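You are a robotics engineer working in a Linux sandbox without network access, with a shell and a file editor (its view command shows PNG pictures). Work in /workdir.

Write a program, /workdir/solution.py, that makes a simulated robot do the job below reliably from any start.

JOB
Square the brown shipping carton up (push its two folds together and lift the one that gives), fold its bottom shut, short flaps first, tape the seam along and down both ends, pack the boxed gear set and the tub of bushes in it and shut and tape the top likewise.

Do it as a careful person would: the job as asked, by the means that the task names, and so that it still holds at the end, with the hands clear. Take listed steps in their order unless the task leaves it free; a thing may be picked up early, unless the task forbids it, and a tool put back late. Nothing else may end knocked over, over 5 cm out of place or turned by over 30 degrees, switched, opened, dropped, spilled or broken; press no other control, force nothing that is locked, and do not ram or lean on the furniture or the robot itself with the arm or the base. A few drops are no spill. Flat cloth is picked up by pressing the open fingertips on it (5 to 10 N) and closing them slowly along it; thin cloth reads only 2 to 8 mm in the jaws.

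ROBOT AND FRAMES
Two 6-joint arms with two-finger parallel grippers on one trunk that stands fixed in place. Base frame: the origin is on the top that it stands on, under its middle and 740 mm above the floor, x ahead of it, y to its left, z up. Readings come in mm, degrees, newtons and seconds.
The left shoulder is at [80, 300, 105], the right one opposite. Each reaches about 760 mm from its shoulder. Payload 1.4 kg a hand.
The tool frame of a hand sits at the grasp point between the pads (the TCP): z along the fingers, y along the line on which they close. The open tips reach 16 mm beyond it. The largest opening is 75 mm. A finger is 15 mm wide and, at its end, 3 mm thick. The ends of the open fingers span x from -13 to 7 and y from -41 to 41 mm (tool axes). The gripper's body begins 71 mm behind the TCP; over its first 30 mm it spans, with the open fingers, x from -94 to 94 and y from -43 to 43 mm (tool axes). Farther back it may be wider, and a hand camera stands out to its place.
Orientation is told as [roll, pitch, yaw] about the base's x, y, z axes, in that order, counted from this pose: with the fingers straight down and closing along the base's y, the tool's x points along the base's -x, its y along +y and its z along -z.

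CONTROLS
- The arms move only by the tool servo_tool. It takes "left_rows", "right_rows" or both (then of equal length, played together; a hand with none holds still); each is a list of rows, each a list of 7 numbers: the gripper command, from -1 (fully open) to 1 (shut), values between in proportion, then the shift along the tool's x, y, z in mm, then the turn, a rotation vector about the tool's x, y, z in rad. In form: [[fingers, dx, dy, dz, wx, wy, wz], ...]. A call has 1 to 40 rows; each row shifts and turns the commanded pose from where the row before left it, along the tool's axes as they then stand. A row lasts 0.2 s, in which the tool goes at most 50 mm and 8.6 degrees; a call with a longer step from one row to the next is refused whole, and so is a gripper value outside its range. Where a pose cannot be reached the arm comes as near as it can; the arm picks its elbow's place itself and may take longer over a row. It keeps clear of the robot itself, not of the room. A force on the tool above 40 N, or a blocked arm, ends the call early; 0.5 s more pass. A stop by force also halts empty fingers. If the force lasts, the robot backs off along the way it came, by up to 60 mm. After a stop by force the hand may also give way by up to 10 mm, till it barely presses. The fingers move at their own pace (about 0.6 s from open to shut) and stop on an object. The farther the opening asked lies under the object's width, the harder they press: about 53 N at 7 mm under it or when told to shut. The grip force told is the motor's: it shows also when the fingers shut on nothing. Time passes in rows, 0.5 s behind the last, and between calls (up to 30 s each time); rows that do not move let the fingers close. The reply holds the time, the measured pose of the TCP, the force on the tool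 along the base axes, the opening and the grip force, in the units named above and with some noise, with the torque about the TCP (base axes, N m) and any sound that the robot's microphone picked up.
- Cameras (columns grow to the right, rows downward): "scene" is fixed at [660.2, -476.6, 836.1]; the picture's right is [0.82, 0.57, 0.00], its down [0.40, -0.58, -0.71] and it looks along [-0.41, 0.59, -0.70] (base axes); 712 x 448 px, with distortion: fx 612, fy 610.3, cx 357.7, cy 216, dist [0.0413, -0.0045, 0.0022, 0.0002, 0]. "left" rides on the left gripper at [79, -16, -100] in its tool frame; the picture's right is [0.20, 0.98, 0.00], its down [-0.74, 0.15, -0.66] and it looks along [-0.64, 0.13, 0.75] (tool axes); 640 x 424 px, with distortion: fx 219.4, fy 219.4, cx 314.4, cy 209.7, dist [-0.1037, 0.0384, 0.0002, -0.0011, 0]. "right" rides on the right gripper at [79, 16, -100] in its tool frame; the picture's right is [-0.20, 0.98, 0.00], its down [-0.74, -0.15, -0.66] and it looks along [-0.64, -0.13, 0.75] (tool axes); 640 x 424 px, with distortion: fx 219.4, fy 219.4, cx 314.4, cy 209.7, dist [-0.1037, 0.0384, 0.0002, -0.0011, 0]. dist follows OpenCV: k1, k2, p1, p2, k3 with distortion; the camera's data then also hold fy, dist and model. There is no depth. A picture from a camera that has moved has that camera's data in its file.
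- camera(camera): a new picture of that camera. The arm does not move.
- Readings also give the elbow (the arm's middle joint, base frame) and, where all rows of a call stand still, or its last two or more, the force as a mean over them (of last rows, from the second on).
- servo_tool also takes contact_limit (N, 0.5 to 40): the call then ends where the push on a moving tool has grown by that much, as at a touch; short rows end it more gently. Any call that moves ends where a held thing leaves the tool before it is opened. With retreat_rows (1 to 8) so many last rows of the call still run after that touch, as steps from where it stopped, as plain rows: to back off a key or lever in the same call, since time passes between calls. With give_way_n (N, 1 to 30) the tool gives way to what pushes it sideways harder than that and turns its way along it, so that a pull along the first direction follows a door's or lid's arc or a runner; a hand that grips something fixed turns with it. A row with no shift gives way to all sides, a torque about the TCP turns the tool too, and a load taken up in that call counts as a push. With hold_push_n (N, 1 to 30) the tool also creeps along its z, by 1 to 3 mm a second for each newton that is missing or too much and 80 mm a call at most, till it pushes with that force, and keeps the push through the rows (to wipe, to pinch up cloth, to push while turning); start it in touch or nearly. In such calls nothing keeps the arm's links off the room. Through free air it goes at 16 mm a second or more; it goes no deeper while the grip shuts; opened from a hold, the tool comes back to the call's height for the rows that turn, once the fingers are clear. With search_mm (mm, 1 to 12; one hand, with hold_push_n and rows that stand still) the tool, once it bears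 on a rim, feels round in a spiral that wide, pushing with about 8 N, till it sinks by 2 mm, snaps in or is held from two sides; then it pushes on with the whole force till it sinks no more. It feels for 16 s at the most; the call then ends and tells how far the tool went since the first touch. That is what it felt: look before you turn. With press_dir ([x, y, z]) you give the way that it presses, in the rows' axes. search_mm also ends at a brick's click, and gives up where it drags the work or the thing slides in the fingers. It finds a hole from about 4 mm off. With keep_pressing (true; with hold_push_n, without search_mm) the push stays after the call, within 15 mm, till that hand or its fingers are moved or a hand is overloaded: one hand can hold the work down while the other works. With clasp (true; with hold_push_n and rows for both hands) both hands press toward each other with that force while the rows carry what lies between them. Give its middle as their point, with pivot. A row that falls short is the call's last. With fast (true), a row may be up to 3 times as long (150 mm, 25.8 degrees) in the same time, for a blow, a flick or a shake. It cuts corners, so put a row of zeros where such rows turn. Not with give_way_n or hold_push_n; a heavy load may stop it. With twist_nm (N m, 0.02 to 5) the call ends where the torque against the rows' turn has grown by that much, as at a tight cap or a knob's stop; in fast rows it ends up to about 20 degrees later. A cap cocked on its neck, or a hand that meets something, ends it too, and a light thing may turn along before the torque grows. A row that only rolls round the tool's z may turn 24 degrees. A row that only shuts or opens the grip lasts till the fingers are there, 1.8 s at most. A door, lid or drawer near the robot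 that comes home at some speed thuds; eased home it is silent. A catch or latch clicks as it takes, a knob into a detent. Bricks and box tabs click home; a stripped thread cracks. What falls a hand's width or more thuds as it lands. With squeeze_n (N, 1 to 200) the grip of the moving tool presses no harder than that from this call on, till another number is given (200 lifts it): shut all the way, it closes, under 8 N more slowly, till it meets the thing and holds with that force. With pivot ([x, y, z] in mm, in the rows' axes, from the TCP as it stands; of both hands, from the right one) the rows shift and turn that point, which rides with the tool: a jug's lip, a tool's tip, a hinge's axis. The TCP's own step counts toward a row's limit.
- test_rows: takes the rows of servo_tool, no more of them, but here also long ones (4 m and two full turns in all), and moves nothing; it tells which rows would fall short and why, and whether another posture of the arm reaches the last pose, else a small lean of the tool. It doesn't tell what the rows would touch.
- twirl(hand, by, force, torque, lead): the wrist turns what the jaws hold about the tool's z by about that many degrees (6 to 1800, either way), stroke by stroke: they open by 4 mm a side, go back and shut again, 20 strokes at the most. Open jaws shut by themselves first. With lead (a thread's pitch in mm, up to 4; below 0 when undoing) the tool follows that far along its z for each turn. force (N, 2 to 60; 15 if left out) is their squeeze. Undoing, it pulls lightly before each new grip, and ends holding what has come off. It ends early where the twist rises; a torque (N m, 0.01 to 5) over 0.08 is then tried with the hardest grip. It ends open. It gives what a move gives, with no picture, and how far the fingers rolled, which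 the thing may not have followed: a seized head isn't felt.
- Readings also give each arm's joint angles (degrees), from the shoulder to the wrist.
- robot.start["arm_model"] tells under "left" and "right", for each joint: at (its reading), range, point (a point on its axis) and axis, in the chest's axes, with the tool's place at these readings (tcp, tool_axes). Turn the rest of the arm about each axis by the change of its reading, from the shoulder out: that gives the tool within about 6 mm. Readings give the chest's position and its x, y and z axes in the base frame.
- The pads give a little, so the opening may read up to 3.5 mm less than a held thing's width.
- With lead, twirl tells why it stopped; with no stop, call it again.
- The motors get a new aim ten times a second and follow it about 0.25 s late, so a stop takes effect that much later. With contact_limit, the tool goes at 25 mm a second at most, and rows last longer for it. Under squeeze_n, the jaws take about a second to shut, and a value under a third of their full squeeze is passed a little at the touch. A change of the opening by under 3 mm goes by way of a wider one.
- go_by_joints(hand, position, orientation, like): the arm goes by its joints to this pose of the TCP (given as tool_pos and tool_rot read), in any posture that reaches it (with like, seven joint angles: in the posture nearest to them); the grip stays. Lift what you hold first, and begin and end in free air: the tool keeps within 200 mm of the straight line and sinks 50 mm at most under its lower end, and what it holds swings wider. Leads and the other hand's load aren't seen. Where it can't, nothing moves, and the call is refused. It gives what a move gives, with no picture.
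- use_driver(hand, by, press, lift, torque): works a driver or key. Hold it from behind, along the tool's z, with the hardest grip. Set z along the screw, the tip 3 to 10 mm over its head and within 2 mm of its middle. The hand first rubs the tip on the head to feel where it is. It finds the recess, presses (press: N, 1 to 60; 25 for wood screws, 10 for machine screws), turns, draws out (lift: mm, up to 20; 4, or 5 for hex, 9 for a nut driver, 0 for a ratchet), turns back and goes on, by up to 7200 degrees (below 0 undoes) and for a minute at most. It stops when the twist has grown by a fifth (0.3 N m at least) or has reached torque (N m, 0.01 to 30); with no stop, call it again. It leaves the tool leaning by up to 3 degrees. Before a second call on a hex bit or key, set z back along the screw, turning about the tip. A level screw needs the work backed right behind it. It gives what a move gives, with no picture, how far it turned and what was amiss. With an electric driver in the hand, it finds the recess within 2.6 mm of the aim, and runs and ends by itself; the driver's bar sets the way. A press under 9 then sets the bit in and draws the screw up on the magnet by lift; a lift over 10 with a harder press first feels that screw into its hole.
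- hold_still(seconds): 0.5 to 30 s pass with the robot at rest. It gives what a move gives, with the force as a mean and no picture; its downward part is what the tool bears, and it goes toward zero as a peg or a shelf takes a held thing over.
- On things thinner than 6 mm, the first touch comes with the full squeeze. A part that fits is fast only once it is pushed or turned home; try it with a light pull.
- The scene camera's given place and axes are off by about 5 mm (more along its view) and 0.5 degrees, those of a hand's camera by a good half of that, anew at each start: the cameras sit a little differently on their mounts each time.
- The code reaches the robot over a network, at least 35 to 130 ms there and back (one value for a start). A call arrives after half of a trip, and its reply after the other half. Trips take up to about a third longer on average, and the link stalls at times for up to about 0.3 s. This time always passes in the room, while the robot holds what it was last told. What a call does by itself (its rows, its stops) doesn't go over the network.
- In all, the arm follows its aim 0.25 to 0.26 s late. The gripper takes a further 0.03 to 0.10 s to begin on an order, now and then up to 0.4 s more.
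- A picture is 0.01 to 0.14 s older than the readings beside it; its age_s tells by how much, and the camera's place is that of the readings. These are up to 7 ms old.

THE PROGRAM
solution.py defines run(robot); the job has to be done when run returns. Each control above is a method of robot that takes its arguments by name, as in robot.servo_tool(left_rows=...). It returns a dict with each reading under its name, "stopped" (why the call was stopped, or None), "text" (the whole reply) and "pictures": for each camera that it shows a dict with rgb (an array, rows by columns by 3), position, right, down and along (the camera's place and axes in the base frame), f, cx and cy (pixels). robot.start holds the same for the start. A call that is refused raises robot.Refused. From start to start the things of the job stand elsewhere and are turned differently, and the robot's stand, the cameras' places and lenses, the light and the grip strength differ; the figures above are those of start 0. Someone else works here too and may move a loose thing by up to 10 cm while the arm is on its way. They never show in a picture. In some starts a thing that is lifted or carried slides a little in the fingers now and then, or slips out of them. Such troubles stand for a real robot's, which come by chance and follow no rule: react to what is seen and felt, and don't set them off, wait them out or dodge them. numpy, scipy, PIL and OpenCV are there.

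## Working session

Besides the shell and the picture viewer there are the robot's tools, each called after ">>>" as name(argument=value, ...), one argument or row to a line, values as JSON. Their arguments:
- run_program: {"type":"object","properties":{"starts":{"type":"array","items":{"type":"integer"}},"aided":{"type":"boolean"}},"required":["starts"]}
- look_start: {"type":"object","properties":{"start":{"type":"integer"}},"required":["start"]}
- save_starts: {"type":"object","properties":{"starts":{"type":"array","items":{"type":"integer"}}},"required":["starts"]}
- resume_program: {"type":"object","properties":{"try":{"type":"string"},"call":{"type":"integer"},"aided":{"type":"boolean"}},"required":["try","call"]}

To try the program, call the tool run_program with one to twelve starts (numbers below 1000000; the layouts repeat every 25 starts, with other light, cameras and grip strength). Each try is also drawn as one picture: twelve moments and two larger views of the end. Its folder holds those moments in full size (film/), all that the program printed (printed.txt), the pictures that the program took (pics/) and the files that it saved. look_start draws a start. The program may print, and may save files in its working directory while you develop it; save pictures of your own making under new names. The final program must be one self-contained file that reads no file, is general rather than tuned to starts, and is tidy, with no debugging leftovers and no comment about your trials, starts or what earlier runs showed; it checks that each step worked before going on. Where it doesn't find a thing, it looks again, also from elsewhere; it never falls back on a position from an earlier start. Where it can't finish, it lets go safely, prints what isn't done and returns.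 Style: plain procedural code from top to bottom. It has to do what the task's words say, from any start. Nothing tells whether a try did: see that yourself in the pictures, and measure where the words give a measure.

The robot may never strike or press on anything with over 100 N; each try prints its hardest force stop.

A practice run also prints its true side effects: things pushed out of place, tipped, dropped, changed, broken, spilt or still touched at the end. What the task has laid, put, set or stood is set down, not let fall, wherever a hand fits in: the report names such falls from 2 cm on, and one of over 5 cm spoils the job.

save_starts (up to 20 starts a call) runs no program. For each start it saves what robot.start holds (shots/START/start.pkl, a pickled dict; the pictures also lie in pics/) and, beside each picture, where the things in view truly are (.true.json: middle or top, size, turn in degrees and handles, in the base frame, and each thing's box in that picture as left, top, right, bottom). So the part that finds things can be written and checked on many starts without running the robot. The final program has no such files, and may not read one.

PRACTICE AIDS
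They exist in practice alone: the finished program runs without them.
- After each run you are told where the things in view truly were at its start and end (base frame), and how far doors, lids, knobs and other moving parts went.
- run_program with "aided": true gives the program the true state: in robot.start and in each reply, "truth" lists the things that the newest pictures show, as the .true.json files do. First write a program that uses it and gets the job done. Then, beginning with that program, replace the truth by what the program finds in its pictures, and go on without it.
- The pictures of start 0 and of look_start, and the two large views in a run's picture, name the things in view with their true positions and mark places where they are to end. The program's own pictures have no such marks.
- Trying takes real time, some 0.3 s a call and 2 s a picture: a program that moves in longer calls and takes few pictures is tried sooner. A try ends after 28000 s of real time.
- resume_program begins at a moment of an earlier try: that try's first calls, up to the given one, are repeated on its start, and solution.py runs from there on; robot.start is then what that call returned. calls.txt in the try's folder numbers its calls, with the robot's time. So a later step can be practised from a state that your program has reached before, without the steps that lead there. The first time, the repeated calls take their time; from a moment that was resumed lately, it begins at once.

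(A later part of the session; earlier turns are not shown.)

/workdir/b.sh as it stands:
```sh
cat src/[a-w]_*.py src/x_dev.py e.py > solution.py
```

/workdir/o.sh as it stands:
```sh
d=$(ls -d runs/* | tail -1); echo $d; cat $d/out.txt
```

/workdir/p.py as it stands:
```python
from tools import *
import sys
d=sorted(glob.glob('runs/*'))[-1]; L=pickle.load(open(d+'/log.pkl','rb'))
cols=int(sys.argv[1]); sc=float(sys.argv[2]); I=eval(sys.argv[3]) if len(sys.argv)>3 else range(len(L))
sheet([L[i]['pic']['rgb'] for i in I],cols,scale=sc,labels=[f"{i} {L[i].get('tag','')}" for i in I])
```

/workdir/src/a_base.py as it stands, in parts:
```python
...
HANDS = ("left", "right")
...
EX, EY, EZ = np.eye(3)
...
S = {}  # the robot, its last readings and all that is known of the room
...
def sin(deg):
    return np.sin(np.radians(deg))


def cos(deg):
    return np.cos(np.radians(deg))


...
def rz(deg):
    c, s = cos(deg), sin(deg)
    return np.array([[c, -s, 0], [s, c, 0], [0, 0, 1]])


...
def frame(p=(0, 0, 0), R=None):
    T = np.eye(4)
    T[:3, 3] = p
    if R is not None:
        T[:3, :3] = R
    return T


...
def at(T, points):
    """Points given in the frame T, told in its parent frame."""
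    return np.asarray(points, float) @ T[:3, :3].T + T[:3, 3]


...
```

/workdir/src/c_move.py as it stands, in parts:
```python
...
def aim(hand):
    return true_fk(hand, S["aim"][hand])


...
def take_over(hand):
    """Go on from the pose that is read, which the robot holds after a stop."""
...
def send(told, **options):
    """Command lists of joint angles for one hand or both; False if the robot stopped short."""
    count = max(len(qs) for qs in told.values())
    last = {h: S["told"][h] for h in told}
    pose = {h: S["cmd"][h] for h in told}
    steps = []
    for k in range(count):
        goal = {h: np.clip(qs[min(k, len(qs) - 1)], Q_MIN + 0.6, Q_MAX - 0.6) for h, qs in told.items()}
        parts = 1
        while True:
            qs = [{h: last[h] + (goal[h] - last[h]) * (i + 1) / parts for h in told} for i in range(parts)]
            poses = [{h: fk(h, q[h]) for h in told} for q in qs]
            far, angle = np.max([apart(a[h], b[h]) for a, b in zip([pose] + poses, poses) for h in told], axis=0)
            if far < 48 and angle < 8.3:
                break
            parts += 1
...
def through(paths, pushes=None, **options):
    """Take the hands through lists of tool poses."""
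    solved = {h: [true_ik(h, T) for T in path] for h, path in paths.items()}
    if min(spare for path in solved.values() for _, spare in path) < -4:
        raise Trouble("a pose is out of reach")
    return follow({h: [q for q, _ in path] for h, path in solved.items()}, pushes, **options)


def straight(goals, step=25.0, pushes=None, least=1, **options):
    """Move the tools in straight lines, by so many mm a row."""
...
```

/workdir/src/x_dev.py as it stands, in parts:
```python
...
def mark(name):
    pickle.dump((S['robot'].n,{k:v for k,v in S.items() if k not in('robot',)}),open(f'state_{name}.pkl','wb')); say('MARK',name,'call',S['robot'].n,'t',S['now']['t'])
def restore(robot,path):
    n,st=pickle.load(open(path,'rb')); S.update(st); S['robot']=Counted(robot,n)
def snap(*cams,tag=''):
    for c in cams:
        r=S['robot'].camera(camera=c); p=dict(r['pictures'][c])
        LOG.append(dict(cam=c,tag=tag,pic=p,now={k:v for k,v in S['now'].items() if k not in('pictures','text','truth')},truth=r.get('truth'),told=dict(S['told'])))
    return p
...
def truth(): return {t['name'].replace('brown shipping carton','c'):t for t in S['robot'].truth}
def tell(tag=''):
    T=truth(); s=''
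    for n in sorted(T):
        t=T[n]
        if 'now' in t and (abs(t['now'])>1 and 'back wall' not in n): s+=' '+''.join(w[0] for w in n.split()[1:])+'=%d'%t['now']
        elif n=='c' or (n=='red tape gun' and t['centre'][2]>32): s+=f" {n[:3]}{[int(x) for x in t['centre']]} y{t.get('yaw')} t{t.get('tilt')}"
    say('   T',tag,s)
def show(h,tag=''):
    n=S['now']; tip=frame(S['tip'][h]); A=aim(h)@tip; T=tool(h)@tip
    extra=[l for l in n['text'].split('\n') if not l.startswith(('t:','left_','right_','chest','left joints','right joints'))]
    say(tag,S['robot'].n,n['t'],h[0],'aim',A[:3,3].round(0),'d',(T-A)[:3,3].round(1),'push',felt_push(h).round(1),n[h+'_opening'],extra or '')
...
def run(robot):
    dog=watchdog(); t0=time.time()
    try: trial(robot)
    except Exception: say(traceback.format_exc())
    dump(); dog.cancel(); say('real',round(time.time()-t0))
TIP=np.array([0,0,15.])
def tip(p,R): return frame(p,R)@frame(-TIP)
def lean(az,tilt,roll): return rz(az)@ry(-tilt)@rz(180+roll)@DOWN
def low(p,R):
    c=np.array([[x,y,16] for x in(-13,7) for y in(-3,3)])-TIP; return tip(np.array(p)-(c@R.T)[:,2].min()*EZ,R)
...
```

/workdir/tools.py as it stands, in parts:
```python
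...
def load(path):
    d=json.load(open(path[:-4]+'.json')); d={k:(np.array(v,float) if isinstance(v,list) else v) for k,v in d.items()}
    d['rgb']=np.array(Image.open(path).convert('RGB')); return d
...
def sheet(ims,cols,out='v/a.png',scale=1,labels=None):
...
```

```bash
cd /workdir && sh o.sh && python3 p.py 4 0.62 
```

```text
runs/014_start9
 45 62.2 l aim [234. 276.   3.] d [1.3 0.8 0.7] push [-0.4 -0.9 -0.9] 0.0 
 45 62.2 r aim [ 186. -111.   -1.] d [2.7 0.7 3.1] push [-0.   1.2 -1.3] 0.0 
 46 64.4 l aim [230. 247.   3.] d [2.2 2.  0.1] push [-0.6 -1.5 -1.5] 0.0 
 46 64.4 r aim [ 186. -111.   -1.] d [1.8 0.2 0.2] push [ 0.2 -0.5 -2.7] 0.0 
   T   c[198, -4, 2] y83.0 t0 lw=2 rw=2
 47 65.4 l aim [230. 247.   3.] d [ 2.1 -0.5  0.5] push [-0.8 -4.1 -0.4] 0.0 
 47 65.4 r aim [ 186. -111.   -2.] d [1.9 0.8 0.5] push [ 0.8  1.7 -2. ] 0.0 
   T   c[197, -7, 2] y83.0 t0 lw=2 rw=2
6 51 67.0 l aim [228. 241.  19.] d [ 5.9  3.2 -1.8] push [-1.8 -5.5 -1.4] 0.0 
 51 67.0 r aim [ 186. -111.   -2.] d [0.6 0.1 0.5] push [ 0.9  2.  -2.3] 0.0 
   T   c[197, -8, 6] y82.0 t2 lw=2 rw=2
15 53 68.9 l aim [227. 235.  40.] d [ 8.   6.6 -2.6] push [-2.5 -6.8 -3.1] 0.0 
 53 68.9 r aim [ 186. -111.   -2.] d [-1.3 -0.8  0.1] push [ 1.2  2.3 -2.4] 0.0 
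   T   c[197, -9, 12] y82.0 t5 lw=2 rw=2
30 55 70.7 l aim [225. 222.  75.] d [ 9.8 13.5 -4.2] push [-2.9 -8.3 -5. ] 0.0 
 55 70.7 r aim [ 186. -111.   -2.] d [-2.3 -1.3  0.1] push [ 1.3  2.5 -2.6] 0.0 
   T   c[197, -12, 21] y82.0 t11 lw=2 rw=2
50 57 73.0 l aim [222. 192. 113.] d [12.5 30.5 -8.6] push [ -3.7 -12.3  -7.6] 0.0 
 57 73.0 r aim [ 186. -111.   -2.] d [-9.  -4.9  0.3] push [ 2.   4.6 -4.5] 0.0 
   T   c[193, -18, 31] y81.0 t16 lw=2 rw=2
70 59 75.3 l aim [216. 150. 137.] d [ 17.6  61.3 -13.2] push [ -5.7 -21.2 -12.5] 0.0 
 59 75.3 r aim [ 186. -111.   -2.] d [-12.   -7.2   0. ] push [ 2.1  5.9 -5.6] 0.0 
   T   c[192, -22, 37] y80.0 t20 lw=2 rw=2
90 61 77.5 l aim [210. 102. 146.] d [ 16.1 102.9 -17.9] push [ -7.5 -28.9 -14.2] 0.0 
 61 77.5 r aim [ 186. -111.   -2.] d [-14.8 -10.4   0.2] push [ 2.   8.  -7.6] 0.0 
   T   c[188, -26, 38] y80.0 t20 lw=2 rw=2
Traceback (most recent call last):
  File "solution.py", line 619, in run
    try: trial(robot)
         ~~~~~^^^^^^^
  File "solution.py", line 645, in trial
    through({'left':[low(at(F,[105+(147-min(b,15)*.3)*cos(b)+5*sin(b),0,1+(147-min(b,15)*.3)*sin(b)]),R['left']) for b in A]},{'left':-u*4*cos(min(a*2,90))}); show('left',a); show('right'); snap('scene'); tell()
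    ~~~~~~~^^^^^^^^^^^^^^^^^^^^^^^^^^^^^^^^^^^^^^^^^^^^^^^^^^^^^^^^^^^^^^^^^^^^^^^^^^^^^^^^^^^^^^^^^^^^^^^^^^^^^^^^^^^^^^^^^^^^^^^^^^^^^^^^^^^^^^^^^^^^^^^^^^
  File "solution.py", line 397, in through
    return follow({h: [q for q, _ in path] for h, path in solved.items()}, pushes, **options)
  File "solution.py", line 389, in follow
    return send(told, **options)
  File "solution.py", line 630, in send
    if not ok and not S.get('lenient'): raise Trouble('stopped '+S['now']['text'][-300:])
                                        ^^^^^^^^^^^^^^^^^^^^^^^^^^^^^^^^^^^^^^^^^^^^^^^^^
<run_path>.Trouble: stopped 0.0]
chest position: [-0.0, 0.0, 105.1]
chest axes: [[1.0, 0.0, 0.0], [0.0, 1.0, 0.0], [0.0, 0.0, 1.0]]
stops so far: 1, the hardest at 40 N
stopped in row 7 (left hand): the force on the tool passed its limit at 40 N (the readings are from after the stop); the commanded pose is now the measured one

real 19
```

View /workdir/v/a.png

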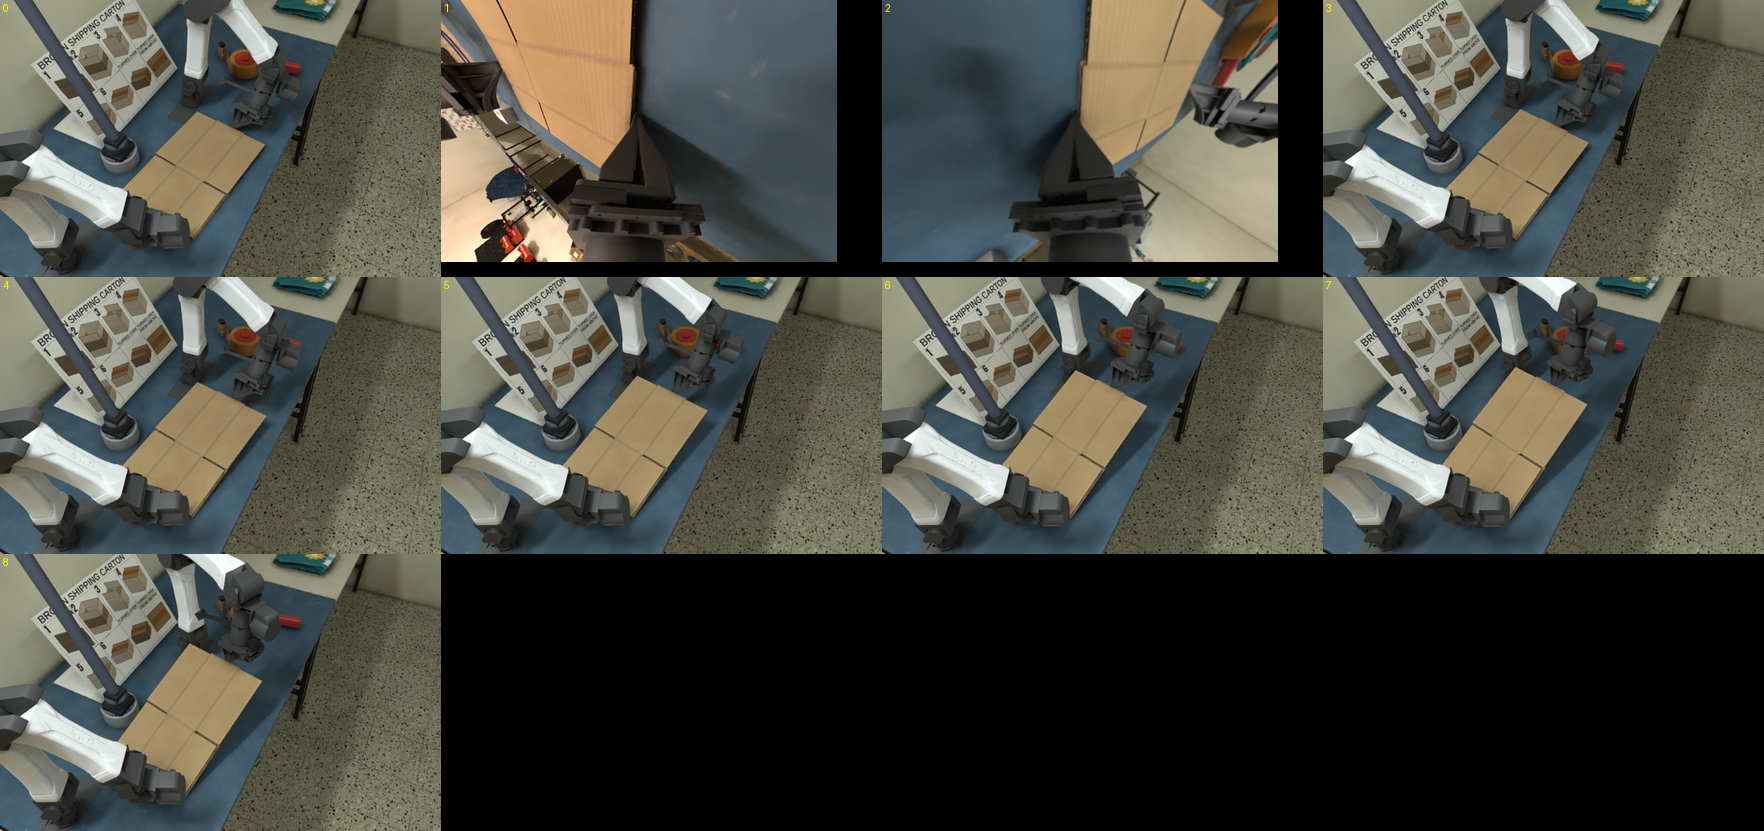

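```bash
cd /workdir && sed -i "s/+'=%d'%t\['now'\]/+'=%.1f'%t['now']/" src/x_dev.py && sed -i "s/except Exception: say(traceback.format_exc())/except Exception: say(''.join(l[:150]+'\\\\n' for l in traceback.format_exc().split('\\\\n') if '^^' not in l)[-900:])/; s/S\['now'\]\['text'\]\[-300:\]/S['now']['text'].split('\\\\n')[-1]/" src/x_dev.py && cat > e.py <<'E'
def ang():
    T=truth(); return [T[n]['now'] for n in ('c left wall','c right wall') if n in T][0]
def trial(robot):
    restore(robot,'/workdir/runs/010_start9/state_flat.pkl')
    R={'left':lean(-105,20,-90),'right':lean(85,40,90)}
    t=truth()['c']; F=frame([*t['centre'][:2],0],rz(t['yaw'])); u=F[:3,0]
    straight({'left':low(at(F,[280,0,12]),R['left']),'right':low(at(F,[-130,0,12]),R['right'])})
    straight({'left':low(at(F,[275,0,1]),R['left']),'right':low(at(F,[-115,0,-4]),R['right'])},5)
    straight({'left':low(at(F,[246,0,1]),R['left']),'right':aim('right')},4,{'right':[0,0,-4]})
    straight({'left':aim('left'),'right':aim('right')},4,{'left':-4*u,'right':3*u-4*EZ},least=2)
    straight({'left':frame([0,0,25])@aim('left')},4); show('left'); show('right'); snap('scene','left','right'); tell()
    for f in (7,10,13,16,19,22,25):
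        straight({'left':aim('left'),'right':aim('right')},4,{'left':-f*u,'right':f*u-4*EZ},least=3); show('left',f); show('right'); tell()
        if ang()>8: break
    snap('scene','left','right')
    a0=ang()
    if a0<8: return
    t=truth()['c']; F=frame([*t['centre'][:2],0],rz(t['yaw'])); u=F[:3,0]
    for a in (50,70,90,100):
        A=np.linspace(a0,a,8)[1:]; a0=a
        through({'left':[low(at(F,[105+142*cos(b)+5*sin(b),0,1+142*sin(b)]),R['left']) for b in A],'right':[aim('right')]*7},{'left':[0,0,0],'right':-4*EZ}); show('left',a); show('right'); snap('scene'); tell()
    straight({'left':frame([0,130,20])@aim('left')},10); snap('scene'); tell()
    S['robot'].hold_still(seconds=5); snap('scene'); tell()
    mark('sq')
E
sh b.sh
```

```text
(no output)
```

>>> resume_program(
  try="010_start9",
  call=43,
  aided=true,
)

```text
start 9: the program ran to its end; ended at 77 s after 18 calls; force stops 0; side effects: order box is still touched; order box right is still touched; picture: runs/015_start9/film.png
truly, at the start (base frame, mm): brown shipping carton middle [215.0, 140.0, 2.0], turned 90.0 degrees; boxed gear set middle [346.0, -104.0, 18.0], turned 88.0 degrees; brown shipping carton inside top [257.0, 140.0, 79.0], turned 90.0 degrees; tub of bushes middle [132.0, -51.0, 19.0], turned 80.0 degrees; brown shipping carton back bottom flap middle [301.0, 290.0, 11.0], turned to 0.0 degrees (shut 90.0, open 0.0); blue plug middle [325.0, -444.0, 7.0], turned -90.0 degrees; brown shipping carton back wall middle [215.0, 290.0, 11.0], turned to 178.0 degrees (shut 90.0, open 0.0); brown shipping carton front bottom flap middle [301.0, 140.0, 2.0], turned to 0.0 degrees (shut 90.0, open 0.0); brown shipping carton left bottom flap middle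 [297.0, 110.0, 8.0], turned to 0.0 degrees (shut 90.0, open 0.0); blue plug middle [325.0, -496.0, 7.0], turned -90.0 degrees; brown shipping carton left wall middle [215.0, 110.0, 8.0], turned to 2.0 degrees (shut 90.0, open 0.0); brown shipping carton back top flap middle [129.0, 290.0, 11.0], turned to 0.0 degrees (shut 90.0, open 0.0); blue motor lead middle [201.0, -470.0, 3.0]; brown shipping carton front top flap middle [129.0, 140.0, 2.0], turned to 0.0 degrees (shut 90.0, open 0.0); brown shipping carton left top flap middle [133.0, 110.0, 8.0], turned to 0.0 degrees (shut 90.0, open 0.0); red tape gun middle [186.0, 541.0, 29.0], turned -170.0 degrees
truly, at the end (base frame, mm): brown shipping carton middle [196.0, -10.0, 10.0], turned 82.0 degrees; boxed gear set middle [349.0, -310.0, 18.0], turned 88.0 degrees; brown shipping carton inside top [237.0, -22.0, 86.0], turned 82.0 degrees; tub of bushes middle [248.0, -336.0, 19.0], turned 80.0 degrees; brown shipping carton right wall middle [220.0, 168.0, 26.0], turned to 2.0 degrees (shut 90.0, open 0.0); brown shipping carton left wall middle [192.0, -40.0, 14.0], turned to 2.0 degrees (shut 90.0, open 0.0); brown shipping carton back wall middle [216.0, 137.0, 30.0], turned to 178.0 degrees (shut 90.0, open 0.0); brown shipping carton left bottom flap middle [274.0, -51.0, 14.0], turned to 0.0 degrees (shut 90.0, open 0.0); brown shipping carton right top flap middle [139.0, 179.0, 26.0], turned to -0.0 degrees (shut 90.0, open 0.0); brown shipping carton left top flap middle [111.0, -29.0, 14.0], turned to 0.0 degrees (shut 90.0, open 0.0); brown shipping carton back bottom flap middle [302.0, 126.0, 30.0], turned to 0.0 degrees (shut 90.0, open 0.0); brown shipping carton front bottom flap middle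 [282.0, -22.0, 10.0], turned to 0.0 degrees (shut 90.0, open 0.0); brown shipping carton back top flap middle [131.0, 149.0, 30.0], turned to 0.0 degrees (shut 90.0, open 0.0); brown shipping carton front top flap middle [111.0, 1.0, 10.0], turned to 0.0 degrees (shut 90.0, open 0.0); red tape gun middle [186.0, 541.0, 29.0], turned -170.0 degrees; blue motor lead middle [201.0, -470.0, 3.0]
truly, parts that move: brown shipping carton back bottom flap turns from 90 (shut) to 0 (open) degrees: 0 at the start, 0 to 0 on the way, 0 at the end; brown shipping carton back wall turns from 90 (shut) to 0 (open) degrees: 178 at the start, 178 to 178 on the way, 178 at the end; brown shipping carton front bottom flap turns from 90 (shut) to 0 (open) degrees: 0 at the start, 0 to 0 on the way, 0 at the end; brown shipping carton left bottom flap turns from 90 (shut) to 0 (open) degrees: 0 at the start, 0 to 0 on the way, 0 at the end; brown shipping carton left wall turns from 90 (shut) to 0 (open) degrees: 2 at the start, 2 to 2 on the way, 2 at the end; brown shipping carton back top flap turns from 90 (shut) to 0 (open) degrees: 0 at the start, 0 to 0 on the way, 0 at the end; brown shipping carton front top flap turns from 90 (shut) to 0 (open) degrees: 0 at the start, 0 to 0 on the way, 0 at the end; brown shipping carton left top flap turns from 90 (shut) to 0 (open) degrees: 0 at the start, 0 to 0 on the way, 0 at the end
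```

```bash
cd /workdir && sh o.sh && python3 p.py 4 0.62 
```

```text
runs/015_start9
 48 67.8 l aim [231. 247.  28.] d [-0.6 -3.8  0.4] push [-0.2 -2.9  0.7] 0.0 
 48 67.8 r aim [ 186. -111.   -2.] d [ 1.   0.1 -0.1] push [ 0.5  1.  -1.4] 0.0 
   T   c[196, -10, 9] y83.0 t4 lw=2.0 rw=2.0
7 52 69.2 l aim [231. 247.  28.] d [-2.  -4.6  1.3] push [-0.5 -5.7  0.3] 0.0 
 52 69.2 r aim [ 185. -111.   -2.] d [2.8 0.2 0.1] push [ 0.9  4.5 -0.9] 0.0 
   T   c[196, -10, 9] y83.0 t4 lw=2.0 rw=2.0
10 53 70.3 l aim [231. 247.  28.] d [-2.2 -5.3  1.9] push [-0.8 -8.5  0.2] 0.0 
 53 70.3 r aim [ 185. -111.   -2.] d [3.5 0.1 0.1] push [ 1.2  7.3 -0.9] 0.0 
   T   c[196, -10, 9] y83.0 t4 lw=2.0 rw=2.0
13 54 71.5 l aim [231. 247.  28.] d [-2.1 -5.9  2.8] push [ -1.3 -11.5  -0.3] 0.0 
 54 71.5 r aim [ 185. -112.   -2.] d [4.2 0.5 0.3] push [ 1.5  9.7 -0.4] 0.0 
   T   c[196, -10, 9] y83.0 t4 lw=2.0 rw=2.0
16 55 72.7 l aim [232. 247.  27.] d [-2.7 -6.3  3.1] push [ -1.5 -14.3  -0.3] 0.0 
 55 72.7 r aim [ 185. -112.   -2.] d [4.5 0.6 0.1] push [ 1.8 12.   0.3] 0.0 
   T   c[196, -10, 9] y83.0 t4 lw=2.0 rw=2.0
19 56 73.9 l aim [232. 247.  27.] d [-3.8 -6.6  3.6] push [ -1.8 -17.2  -0.4] 0.0 
 56 73.9 r aim [ 185. -112.   -2.] d [4.6 1.  0.3] push [ 2.1 14.4  0.8] 0.0 
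   T   c[196, -10, 9] y83.0 t4 lw=2.0 rw=2.0
22 57 75.1 l aim [232. 247.  27.] d [-3.8 -7.3  4.5] push [ -2.2 -20.1  -0.7] 0.0 
 57 75.1 r aim [ 185. -112.   -2.] d [5.6 1.4 0.7] push [ 2.4 17.   1. ] 0.0 
   T   c[196, -10, 10] y82.0 t4 lw=2.0 rw=2.0
25 58 76.3 l aim [232. 247.  27.] d [-3.8 -7.9  5.2] push [ -2.5 -22.9  -0.9] 0.0 
 58 76.3 r aim [ 185. -112.   -2.] d [5.7 1.8 0.8] push [ 2.7 19.5  1.3] 0.0 
   T   c[196, -10, 10] y82.0 t4 lw=2.0 rw=2.0
real 17
```

```bash
cd /workdir && python3 -c "
from tools import *
L=pickle.load(open('runs/015_start9/log.pkl','rb'))
sheet([L[i]['pic']['rgb'][130:260,250:390] for i in (1,2,4,5)],4,scale=3.2)
"
```

```text
(no output)
```

View /workdir/v/a.png

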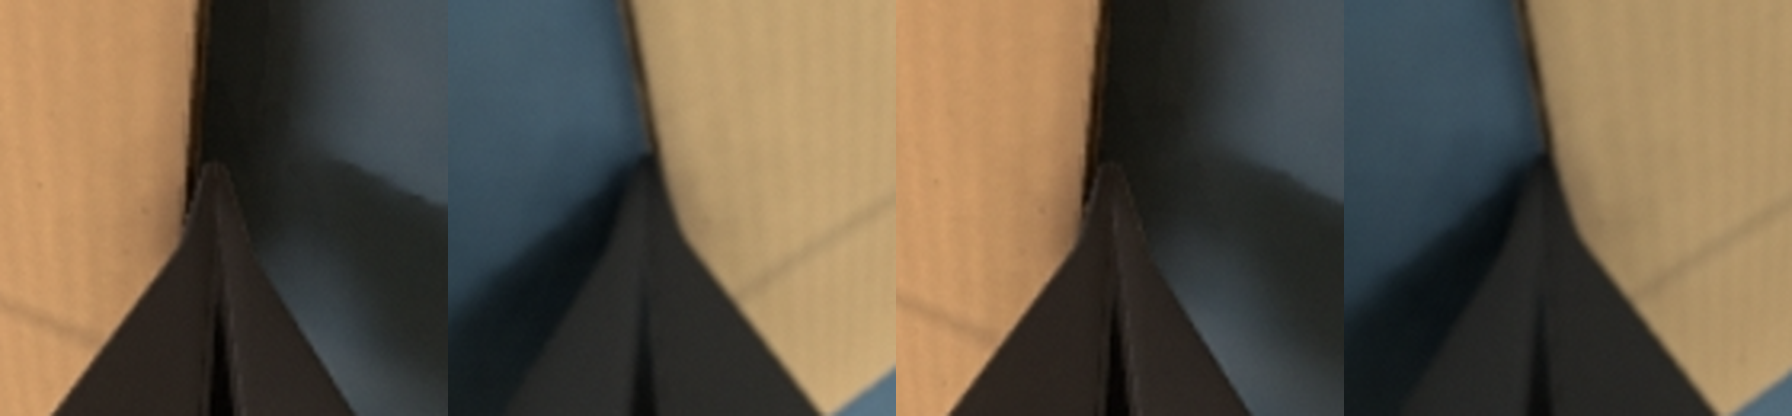

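```bash
cd /workdir && tail -3 runs/014_start9/calls.txt; cat >> src/x_dev.py <<'E'
def ang():
    T=truth(); return [T[n]['now'] for n in ('c left wall','c right wall') if n in T][0]
E
cat > e.py <<'E'
def trial(robot):
    restore(robot,'/workdir/runs/010_start9/state_flat.pkl'); S['robot'].n=63; S['now']=robot.start
    for h in HANDS: take_over(h)
    S['now']=S['robot'].hold_still(seconds=0.5); show('left'); show('right'); tell()
    R=lean(-100,45,-90)
    straight({'left':frame([15,130,10])@aim('left')},10); snap('scene'); tell()
    S['robot'].hold_still(seconds=5); tell()
    straight({'right':aim('right')},4,{'right':-4*EZ})
    for a in (90,100,110):
        t=truth()['c']; F=frame([*t['centre'][:2],0],rz(t['yaw'])); u=F[:3,0]
        P=lambda b: tip(at(F,[105+135*cos(b)+6*sin(b),0,4+135*sin(b)-6*cos(b)]),R)
        a0=ang()-5; straight({'left':P(a0)})
        through({'left':[P(b) for b in np.linspace(a0,a,10)]}); show('left',a); snap('scene'); tell()
        through({'left':[P(b) for b in np.linspace(a,a-35,6)]}); tell('released')
        S['robot'].hold_still(seconds=3); tell()
        if ang()>87: break
    straight({'left':frame([0,50,20])@aim('left'),'right':frame([0,-30,30])@aim('right')},10,{'right':[0,0,0]}); snap('scene'); tell()
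    mark('sq')
E
sh b.sh
```

```text
61 77.5 s servo_tool
62 77.6 s camera
63 79.6 s servo_tool
```

>>> resume_program(
  try="014_start9",
  call=63,
  aided=true,
)

```text
start 9: the program ran to its end; ended at 83 s after 2 calls; force stops 1, the hardest at 40 N; side effects: order box right top is still touched; picture: runs/016_start9/film.png
truly, at the start (base frame, mm): brown shipping carton middle [215.0, 140.0, 2.0], turned 90.0 degrees; boxed gear set middle [346.0, -104.0, 18.0], turned 88.0 degrees; brown shipping carton inside top [257.0, 140.0, 79.0], turned 90.0 degrees; tub of bushes middle [132.0, -51.0, 19.0], turned 80.0 degrees; brown shipping carton back bottom flap middle [301.0, 290.0, 11.0], turned to 0.0 degrees (shut 90.0, open 0.0); blue plug middle [325.0, -444.0, 7.0], turned -90.0 degrees; brown shipping carton back wall middle [215.0, 290.0, 11.0], turned to 178.0 degrees (shut 90.0, open 0.0); brown shipping carton front bottom flap middle [301.0, 140.0, 2.0], turned to 0.0 degrees (shut 90.0, open 0.0); brown shipping carton left bottom flap middle [297.0, 110.0, 8.0], turned to 0.0 degrees (shut 90.0, open 0.0); blue plug middle [325.0, -496.0, 7.0], turned -90.0 degrees; brown shipping carton left wall middle [215.0, 110.0, 8.0], turned to 2.0 degrees (shut 90.0, open 0.0); brown shipping carton back top flap middle [129.0, 290.0, 11.0], turned to 0.0 degrees (shut 90.0, open 0.0); blue motor lead middle [201.0, -470.0, 3.0]; brown shipping carton front top flap middle [129.0, 140.0, 2.0], turned to 0.0 degrees (shut 90.0, open 0.0); brown shipping carton left top flap middle [133.0, 110.0, 8.0], turned to 0.0 degrees (shut 90.0, open 0.0); red tape gun middle [186.0, 541.0, 29.0], turned -170.0 degrees
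truly, at the end (base frame, mm): brown shipping carton middle [183.0, -24.0, 2.0], turned 81.0 degrees; boxed gear set middle [349.0, -310.0, 18.0], turned 88.0 degrees; brown shipping carton inside top [225.0, -30.0, 79.0], turned 81.0 degrees; tub of bushes middle [248.0, -336.0, 19.0], turned 80.0 degrees; brown shipping carton left wall middle [177.0, -61.0, 36.0], turned to 24.3 degrees (shut 90.0, open 0.0); brown shipping carton left bottom flap middle [259.0, -73.0, 36.0], turned to 0.5 degrees (shut 90.0, open 0.0); brown shipping carton left top flap middle [96.0, -48.0, 36.0], turned to -0.0 degrees (shut 90.0, open 0.0); brown shipping carton front bottom flap middle [269.0, -37.0, 2.0], turned to 0.4 degrees (shut 90.0, open 0.0); brown shipping carton front top flap middle [98.0, -10.0, 2.0], turned to 1.0 degrees (shut 90.0, open 0.0); brown shipping carton right wall middle [210.0, 148.0, 33.0], turned to 24.3 degrees (shut 90.0, open 0.0); brown shipping carton back wall middle [204.0, 111.0, 67.0], turned to 155.7 degrees (shut 90.0, open 0.0); brown shipping carton right top flap middle [129.0, 161.0, 33.0], turned to 0.2 degrees (shut 90.0, open 0.0); brown shipping carton back top flap middle [119.0, 125.0, 67.0], turned to -0.0 degrees (shut 90.0, open 0.0); brown shipping carton right bottom flap middle [292.0, 135.0, 33.0], turned to -0.0 degrees (shut 90.0, open 0.0); brown shipping carton back bottom flap middle [290.0, 98.0, 67.0], turned to 0.0 degrees (shut 90.0, open 0.0); red tape gun middle [186.0, 541.0, 29.0], turned -170.0 degrees
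truly, parts that move: brown shipping carton back bottom flap turns from 90 (shut) to 0 (open) degrees: 0 at the start, 0 to 0 on the way, 0 at the end; brown shipping carton back wall turns from 90 (shut) to 0 (open) degrees: 178 at the start, 114.8 to 178 on the way, 155.7 at the end; brown shipping carton front bottom flap turns from 90 (shut) to 0 (open) degrees: 0 at the start, 0 to 0.5 on the way, 0.4 at the end; brown shipping carton left bottom flap turns from 90 (shut) to 0 (open) degrees: 0 at the start, 0 to 0.5 on the way, 0.5 at the end; brown shipping carton left wall turns from 90 (shut) to 0 (open) degrees: 2 at the start, 2 to 65.2 on the way, 24.3 at the end; brown shipping carton back top flap turns from 90 (shut) to 0 (open) degrees: 0 at the start, 0 to 0 on the way, -0 at the end; brown shipping carton front top flap turns from 90 (shut) to 0 (open) degrees: 0 at the start, 0 to 1 on the way, 1 at the end; brown shipping carton left top flap turns from 90 (shut) to 0 (open) degrees: 0 at the start, 0 to 0 on the way, -0 at the end
The robot stopped short: ['left hand out of reach, approached as far as the arm can: row 10 (row 10: joint 4 at its end (1 is at the shoulder); short by 10.0 mm and 0.0 degrees)']
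```

```bash
cd /workdir && sh o.sh && python3 p.py 3 0.7 
```

```text
runs/016_start9
 64 80.6 l aim [208. 149. 128.] d [-2.8 12.2 -0.7] push [-0.1 -2.7 -0.2] 0.0 ['stops so far: 1, the hardest at 40 N']
 64 80.6 r aim [ 166. -127.   -1.] d [0.2 0.1 0.4] push [-0.1  0.3 -0.5] 0.0 ['stops so far: 1, the hardest at 40 N']
   T   c[181, -23, 6] y83.0 t2 lw=60.1 rw=60.1
Traceback (most recent call last):
  File "solution.py", line 619, in run
    try: trial(robot)
  File "solution.py", line 639, in trial
    straight({'left':frame([15,130,10])@aim('left')},10); snap('scene'); tell()
  File "solution.py", line 405, in straight
    return through({h: [between(start[h], T, (i + 1) / n) for i in range(n)] for h, T in goals.items()},
  File "solution.py", line 397, in through
    return follow({h: [q for q, _ in path] for h, path in solved.items()}, pushes, **options)
  File "solution.py", line 389, in follow
    return send(told, **options)
  File "solution.py", line 630, in send
    if not ok and not S.get('lenient'): raise Trouble('stopped '+S['now']['text'].split('\n')[-1])
<run_path>.Trouble: stopped stops so far: 1, the hardest at 40 N


real 2Traceback (most recent call last):
  File "/workdir/p.py", line 5, in <module>
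    sheet([L[i]['pic']['rgb'] for i in I],cols,scale=sc,labels=[f"{i} {L[i].get('tag','')}" for i in I])
    ~~~~~^^^^^^^^^^^^^^^^^^^^^^^^^^^^^^^^^^^^^^^^^^^^^^^^^^^^^^^^^^^^^^^^^^^^^^^^^^^^^^^^^^^^^^^^^^^^^^^
  File "/workdir/tools.py", line 20, in sheet
    w=max(i.width for i in ims); h=max(i.height for i in ims)
ValueError: max() iterable argument is empty
```

View /workdir/v/a.png

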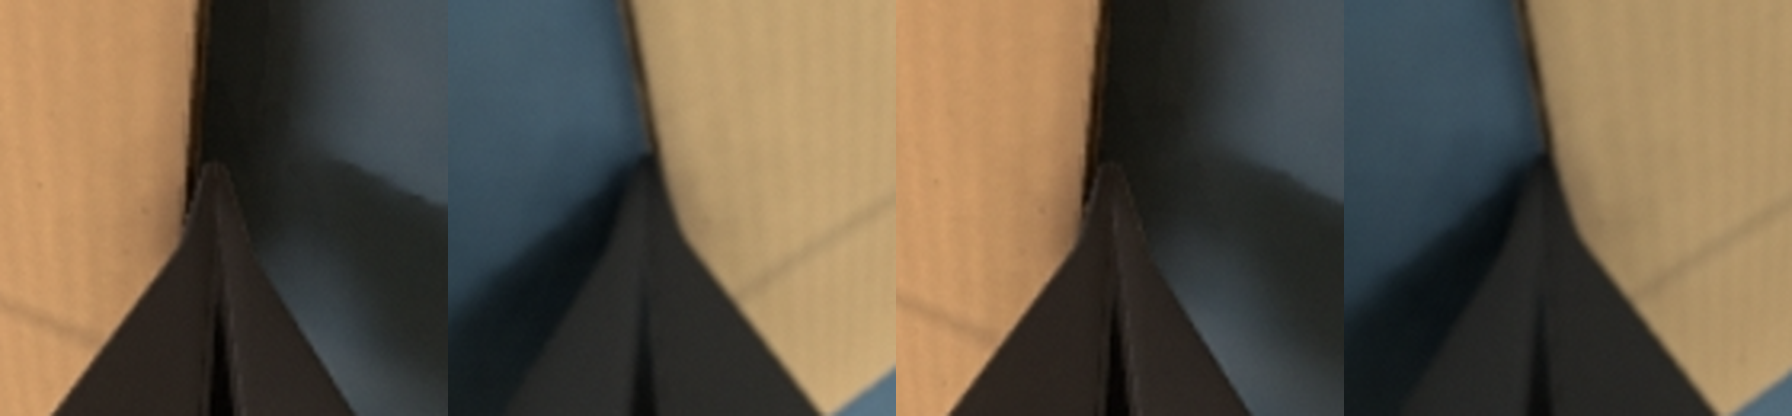

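```bash
cd /workdir && python3 -c "
import pickle
s=pickle.load(open('shots/9/start.pkl','rb'))
m=s['arm_model']['left']
print([(j['at'],j['range']) for j in (m['joints'] if 'joints' in m else m.values()) if isinstance(j,dict)])
"; sed -i 's/Q_MIN + 0.6, Q_MAX - 0.6/Q_MIN + 2.5, Q_MAX - 2.5/' src/c_move.py; python3 - <<'E'
s=open('/workdir/e.py').read()
s=s.replace("frame([15,130,10])@aim('left')","tip([240,270,60],R)").replace("(90,100,110)","(90,110,125,140)").replace("a-35,6","a-50,8").replace("R=lean(-100,45,-90)","R=lean(-98,50,-80)")
open('/workdir/e.py','w').write(s)
E
sh b.sh
```

```text
[]
```

>>> resume_program(
  try="014_start9",
  call=63,
  aided=true,
)

```text
start 9: the program ran to its end; ended at 124 s after 22 calls; force stops 2, the hardest at 48 N; side effects: order box right is still touched; order box left top is still touched; order box right top is still touched; order box left is still touched; order box left bottom is still touched; picture: runs/017_start9/film.png
truly, at the start (base frame, mm): brown shipping carton middle [215.0, 140.0, 2.0], turned 90.0 degrees; boxed gear set middle [346.0, -104.0, 18.0], turned 88.0 degrees; brown shipping carton inside top [257.0, 140.0, 79.0], turned 90.0 degrees; tub of bushes middle [132.0, -51.0, 19.0], turned 80.0 degrees; brown shipping carton back bottom flap middle [301.0, 290.0, 11.0], turned to 0.0 degrees (shut 90.0, open 0.0); blue plug middle [325.0, -444.0, 7.0], turned -90.0 degrees; brown shipping carton back wall middle [215.0, 290.0, 11.0], turned to 178.0 degrees (shut 90.0, open 0.0); brown shipping carton front bottom flap middle [301.0, 140.0, 2.0], turned to 0.0 degrees (shut 90.0, open 0.0); brown shipping carton left bottom flap middle [297.0, 110.0, 8.0], turned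 to 0.0 degrees (shut 90.0, open 0.0); blue plug middle [325.0, -496.0, 7.0], turned -90.0 degrees; brown shipping carton left wall middle [215.0, 110.0, 8.0], turned to 2.0 degrees (shut 90.0, open 0.0); brown shipping carton back top flap middle [129.0, 290.0, 11.0], turned to 0.0 degrees (shut 90.0, open 0.0); blue motor lead middle [201.0, -470.0, 3.0]; brown shipping carton front top flap middle [129.0, 140.0, 2.0], turned to 0.0 degrees (shut 90.0, open 0.0); brown shipping carton left top flap middle [133.0, 110.0, 8.0], turned to 0.0 degrees (shut 90.0, open 0.0); red tape gun middle [186.0, 541.0, 29.0], turned -170.0 degrees
truly, at the end (base frame, mm): boxed gear set middle [349.0, -310.0, 18.0], turned 88.0 degrees; brown shipping carton inside top [183.0, 15.0, 91.0], turned 98.0 degrees; tub of bushes middle [248.0, -336.0, 19.0], turned 80.0 degrees; brown shipping carton right wall middle [134.0, 59.0, 64.0], turned to 135.0 degrees (shut 90.0, open 0.0); brown shipping carton left wall middle [165.0, -150.0, 89.0], turned to 135.0 degrees (shut 90.0, open 0.0); brown shipping carton right bottom flap middle [216.0, 71.0, 64.0], turned to -0.0 degrees (shut 90.0, open 0.0); brown shipping carton right top flap middle [53.0, 48.0, 65.0], turned to -2.0 degrees (shut 90.0, open 0.0); brown shipping carton left bottom flap middle [246.0, -136.0, 91.0], turned to 3.4 degrees (shut 90.0, open 0.0); brown shipping carton left top flap middle [83.0, -161.0, 90.0], turned to 2.3 degrees (shut 90.0, open 0.0); brown shipping carton front bottom flap middle [228.0, 12.0, 15.0], turned to 0.0 degrees (shut 90.0, open 0.0); brown shipping carton front top flap middle [58.0, -13.0, 16.0], turned to 0.8 degrees (shut 90.0, open 0.0); brown shipping carton back wall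 middle [156.0, -91.0, 138.0], turned to 45.0 degrees (shut 90.0, open 0.0); brown shipping carton back bottom flap middle [242.0, -78.0, 138.0], turned to -0.8 degrees (shut 90.0, open 0.0); brown shipping carton back top flap middle [71.0, -103.0, 138.0], turned to -0.3 degrees (shut 90.0, open 0.0); blue motor lead middle [201.0, -470.0, 3.0]; carton leaflet middle [-164.0, 215.0, 133.0], turned 90.0 degrees
truly, parts that move: brown shipping carton back bottom flap turns from 90 (shut) to 0 (open) degrees: 0 at the start, -0.8 to 0 on the way, -0.8 at the end; brown shipping carton back wall turns from 90 (shut) to 0 (open) degrees: 178 at the start, 45 to 178 on the way, 45 at the end; brown shipping carton front bottom flap turns from 90 (shut) to 0 (open) degrees: 0 at the start, -0.4 to 0.5 on the way, 0 at the end; brown shipping carton left bottom flap turns from 90 (shut) to 0 (open) degrees: 0 at the start, 0 to 12.7 on the way, 3.4 at the end; brown shipping carton left wall turns from 90 (shut) to 0 (open) degrees: 2 at the start, 2 to 135 on the way, 135 at the end; brown shipping carton back top flap turns from 90 (shut) to 0 (open) degrees: 0 at the start, -0.3 to 0 on the way, -0.3 at the end; brown shipping carton front top flap turns from 90 (shut) to 0 (open) degrees: 0 at the start, -0.6 to 1.8 on the way, 0.8 at the end; brown shipping carton left top flap turns from 90 (shut) to 0 (open) degrees: 0 at the start, 0 to 2.3 on the way, 2.3 at the end
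The robot stopped short: stopped in row 10 (left hand): the force on the tool passed its limit at 48 N (the readings are from after the stop); the commanded pose is now the measured one
```

```bash
cd /workdir && sh o.sh && python3 p.py 3 0.7 
```

```text
runs/017_start9
 64 80.6 l aim [208. 149. 128.] d [-2.8 12.2 -0.7] push [-0.1 -2.7 -0.2] 0.0 ['stops so far: 1, the hardest at 40 N']
 64 80.6 r aim [ 166. -127.   -1.] d [0.2 0.1 0.4] push [-0.1  0.3 -0.5] 0.0 ['stops so far: 1, the hardest at 40 N']
   T   c[181, -23, 6] y83.0 t2 lw=60.1 rw=60.1
   T   c[183, -24, 2] y81.0 t0 lw=24.8 rw=24.8
   T   c[183, -24, 2] y81.0 t0 lw=24.8 rw=24.8
90 70 94.8 l aim [200.  86. 139.] d [-6.7 18.3 -8.4] push [  0.4 -15.5  -5.3] 0.0 ['stops so far: 1, the hardest at 40 N']
   T   c[177, -24, 26] y84.0 t12 lw=63.7 rw=63.7
   T released  c[179, -23, 2] y83.0 t0 lw=36.3 rw=36.3
   T   c[179, -23, 2] y83.0 t0 lw=35.8 rw=35.8
110 75 104.0 l aim [187.  41. 133.] d [-13.4  31.9 -14.1] push [ -1.4 -26.8 -10.9] 0.0 ['stops so far: 1, the hardest at 40 N']
   T   c[173, -27, 33] y88.0 t16 ftf=1.8 lbf=12.6 lw=79.4 rw=79.4
   T released  c[179, -25, 15] y85.0 t7 ftf=1.2 lw=40.7 rw=40.7
   T   c[178, -25, 14] y85.0 t7 ftf=1.2 lw=40.7 rw=40.7
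125 80 113.7 l aim [181.   7. 118.] d [-42.5  57.4 -29.2] push [  0.  -32.3 -13.6] 0.0 ['stops so far: 1, the hardest at 40 N']
   T   c[152, -27, 4] y97.0 t1 ftf=1.5 lbf=3.3 lw=100.9 rw=100.9
   T released  c[174, -26, 13] y86.0 t6 lbf=1.2 lw=57.4 rw=57.4
   T   c[173, -26, 12] y87.0 t6 lbf=1.2 lw=57.4 rw=57.4
Traceback (most recent call last):
  File "solution.py", line 619, in run
    try: trial(robot)
  File "solution.py", line 646, in trial
    through({'left':[P(b) for b in np.linspace(a0,a,10)]}); show('left',a); snap('scene'); tell()
  File "solution.py", line 397, in through
    return follow({h: [q for q, _ in path] for h, path in solved.items()}, pushes, **options)
  File "solution.py", line 389, in follow
    return send(told, **options)
  File "solution.py", line 630, in send
    if not ok and not S.get('lenient'): raise Trouble('stopped '+S['now']['text'].split('\n')[-1])
<run_path>.Trouble: stopped stopped in row 10 (left hand): the force on the tool passed its limit at 48 N (the readings are from after the stop); the 


real 31
```

View /workdir/v/a.png

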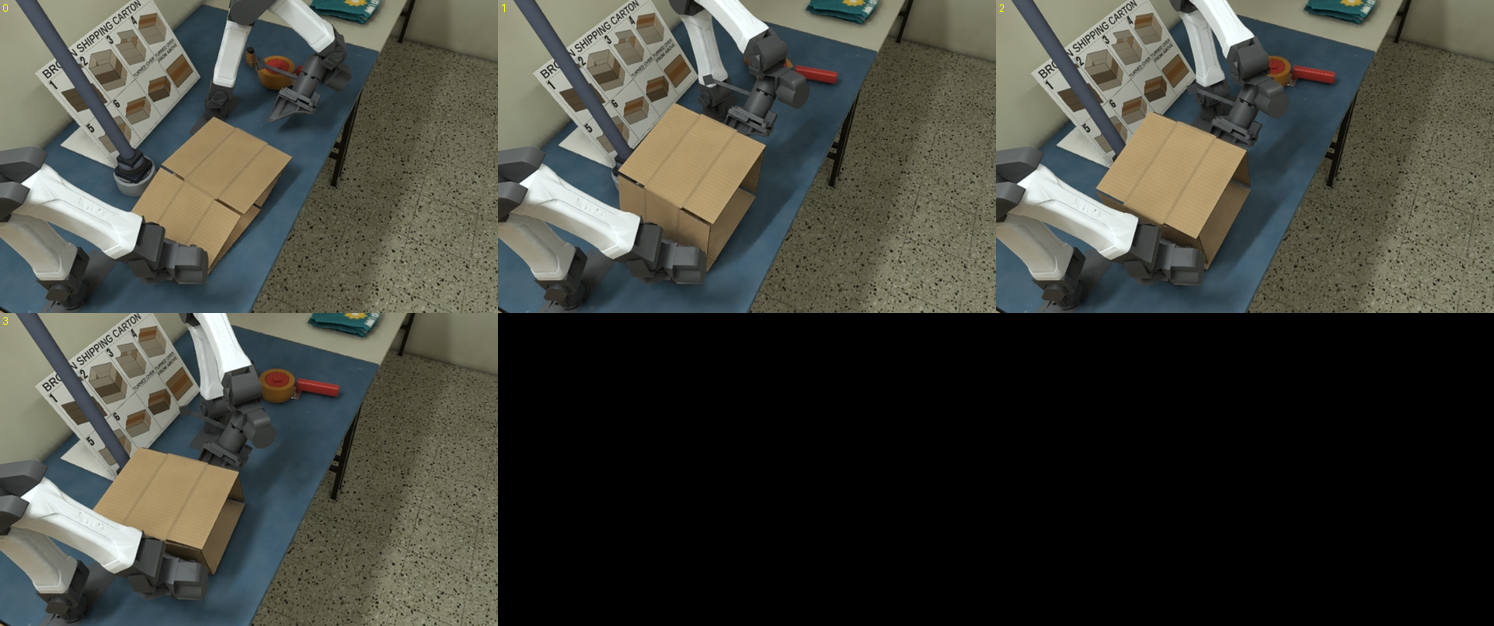

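```bash
cd /workdir && sed -i "s/'left joints','right joints'/'left joints','right joints','stops so'/" src/x_dev.py && cat > e.py <<'E'
def trial(robot):
    restore(robot,'/workdir/runs/010_start9/state_flat.pkl')
    R={'left':lean(-105,24,-90),'right':lean(85,40,90)}
    t=truth()['c']; F=frame([*t['centre'][:2],0],rz(t['yaw'])); u=F[:3,0]
    straight({'left':low(at(F,[280,0,12]),R['left']),'right':low(at(F,[-130,0,12]),R['right'])})
    straight({'left':low(at(F,[275,0,1]),R['left']),'right':low(at(F,[-115,0,-4]),R['right'])},5)
    straight({'left':low(at(F,[246,0,0]),R['left']),'right':aim('right')},4,{'right':[0,0,-4]})
    straight({'left':aim('left'),'right':aim('right')},4,{'left':-4*u,'right':3*u-4*EZ},least=2)
    straight({'left':frame([0,0,20])@aim('left')},4)
    f=17
    straight({'left':aim('left'),'right':aim('right')},4,{'left':-f*u,'right':f*u-6*EZ},least=6); show('left',f); show('right'); tell()
    P={h:at(aim(h),TIP) for h in HANDS}
    plan=[(a,40) for a in (20,16,12,8,4,0)]+[(0,b) for b in (30,22,18,14,10,6)]+[(a,14) for a in (4,8,12,16,20,24)]
    for a,b in plan:
        straight({'left':tip(P['left'],lean(-105,a,-90)),'right':tip(P['right'],lean(85,b,90))},3); show('left',(a,b)); tell()
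        if ang()>8: break
    show('right'); snap('scene','left','right')
E
sh b.sh
```

```text
(no output)
```

>>> resume_program(
  try="010_start9",
  call=43,
  aided=true,
)

```text
start 9: the program ran to its end; ended at 87 s after 19 calls; force stops 0; side effects: order box is still touched; picture: runs/018_start9/film.png
truly, at the start (base frame, mm): brown shipping carton middle [215.0, 140.0, 2.0], turned 90.0 degrees; boxed gear set middle [346.0, -104.0, 18.0], turned 88.0 degrees; brown shipping carton inside top [257.0, 140.0, 79.0], turned 90.0 degrees; tub of bushes middle [132.0, -51.0, 19.0], turned 80.0 degrees; brown shipping carton back bottom flap middle [301.0, 290.0, 11.0], turned to 0.0 degrees (shut 90.0, open 0.0); blue plug middle [325.0, -444.0, 7.0], turned -90.0 degrees; brown shipping carton back wall middle [215.0, 290.0, 11.0], turned to 178.0 degrees (shut 90.0, open 0.0); brown shipping carton front bottom flap middle [301.0, 140.0, 2.0], turned to 0.0 degrees (shut 90.0, open 0.0); brown shipping carton left bottom flap middle [297.0, 110.0, 8.0], turned to 0.0 degrees (shut 90.0, open 0.0); blue plug middle [325.0, -496.0, 7.0], turned -90.0 degrees; brown shipping carton left wall middle [215.0, 110.0, 8.0], turned to 2.0 degrees (shut 90.0, open 0.0); brown shipping carton back top flap middle [129.0, 290.0, 11.0], turned to 0.0 degrees (shut 90.0, open 0.0); blue motor lead middle [201.0, -470.0, 3.0]; brown shipping carton front top flap middle [129.0, 140.0, 2.0], turned to 0.0 degrees (shut 90.0, open 0.0); brown shipping carton left top flap middle [133.0, 110.0, 8.0], turned to 0.0 degrees (shut 90.0, open 0.0); red tape gun middle [186.0, 541.0, 29.0], turned -170.0 degrees
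truly, at the end (base frame, mm): brown shipping carton middle [196.0, -9.0, 7.0], turned 82.0 degrees; boxed gear set middle [349.0, -310.0, 18.0], turned 88.0 degrees; brown shipping carton inside top [238.0, -19.0, 84.0], turned 82.0 degrees; tub of bushes middle [248.0, -336.0, 19.0], turned 80.0 degrees; brown shipping carton left wall middle [192.0, -39.0, 12.0], turned to 2.1 degrees (shut 90.0, open 0.0); brown shipping carton right wall middle [221.0, 169.0, 18.0], turned to 2.1 degrees (shut 90.0, open 0.0); brown shipping carton back wall middle [216.0, 139.0, 23.0], turned to 177.9 degrees (shut 90.0, open 0.0); brown shipping carton left bottom flap middle [274.0, -50.0, 12.0], turned to 0.0 degrees (shut 90.0, open 0.0); brown shipping carton right bottom flap middle [302.0, 158.0, 18.0], turned to -0.0 degrees (shut 90.0, open 0.0); brown shipping carton left top flap middle [111.0, -28.0, 12.0], turned to 0.0 degrees (shut 90.0, open 0.0); brown shipping carton right top flap middle [139.0, 180.0, 18.0], turned to -0.0 degrees (shut 90.0, open 0.0); brown shipping carton front bottom flap middle [282.0, -21.0, 7.0], turned to 0.0 degrees (shut 90.0, open 0.0); brown shipping carton back bottom flap middle [302.0, 127.0, 23.0], turned to 0.0 degrees (shut 90.0, open 0.0); brown shipping carton back top flap middle [131.0, 150.0, 23.0], turned to 0.0 degrees (shut 90.0, open 0.0); brown shipping carton front top flap middle [111.0, 2.0, 7.0], turned to 0.1 degrees (shut 90.0, open 0.0); red tape gun middle [186.0, 541.0, 29.0], turned -170.0 degrees
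truly, parts that move: brown shipping carton back bottom flap turns from 90 (shut) to 0 (open) degrees: 0 at the start, 0 to 0 on the way, 0 at the end; brown shipping carton back wall turns from 90 (shut) to 0 (open) degrees: 178 at the start, 177.9 to 178 on the way, 177.9 at the end; brown shipping carton front bottom flap turns from 90 (shut) to 0 (open) degrees: 0 at the start, 0 to 0 on the way, 0 at the end; brown shipping carton left bottom flap turns from 90 (shut) to 0 (open) degrees: 0 at the start, 0 to 0 on the way, 0 at the end; brown shipping carton left wall turns from 90 (shut) to 0 (open) degrees: 2 at the start, 2 to 2.1 on the way, 2.1 at the end; brown shipping carton back top flap turns from 90 (shut) to 0 (open) degrees: 0 at the start, 0 to 0 on the way, 0 at the end; brown shipping carton front top flap turns from 90 (shut) to 0 (open) degrees: 0 at the start, 0 to 0.1 on the way, 0.1 at the end; brown shipping carton left top flap turns from 90 (shut) to 0 (open) degrees: 0 at the start, 0 to 0 on the way, 0 at the end
The robot stopped short: stopped in row 6 (right hand): the arm was blocked (hand on something outside); the commanded pose is now the measured one
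```

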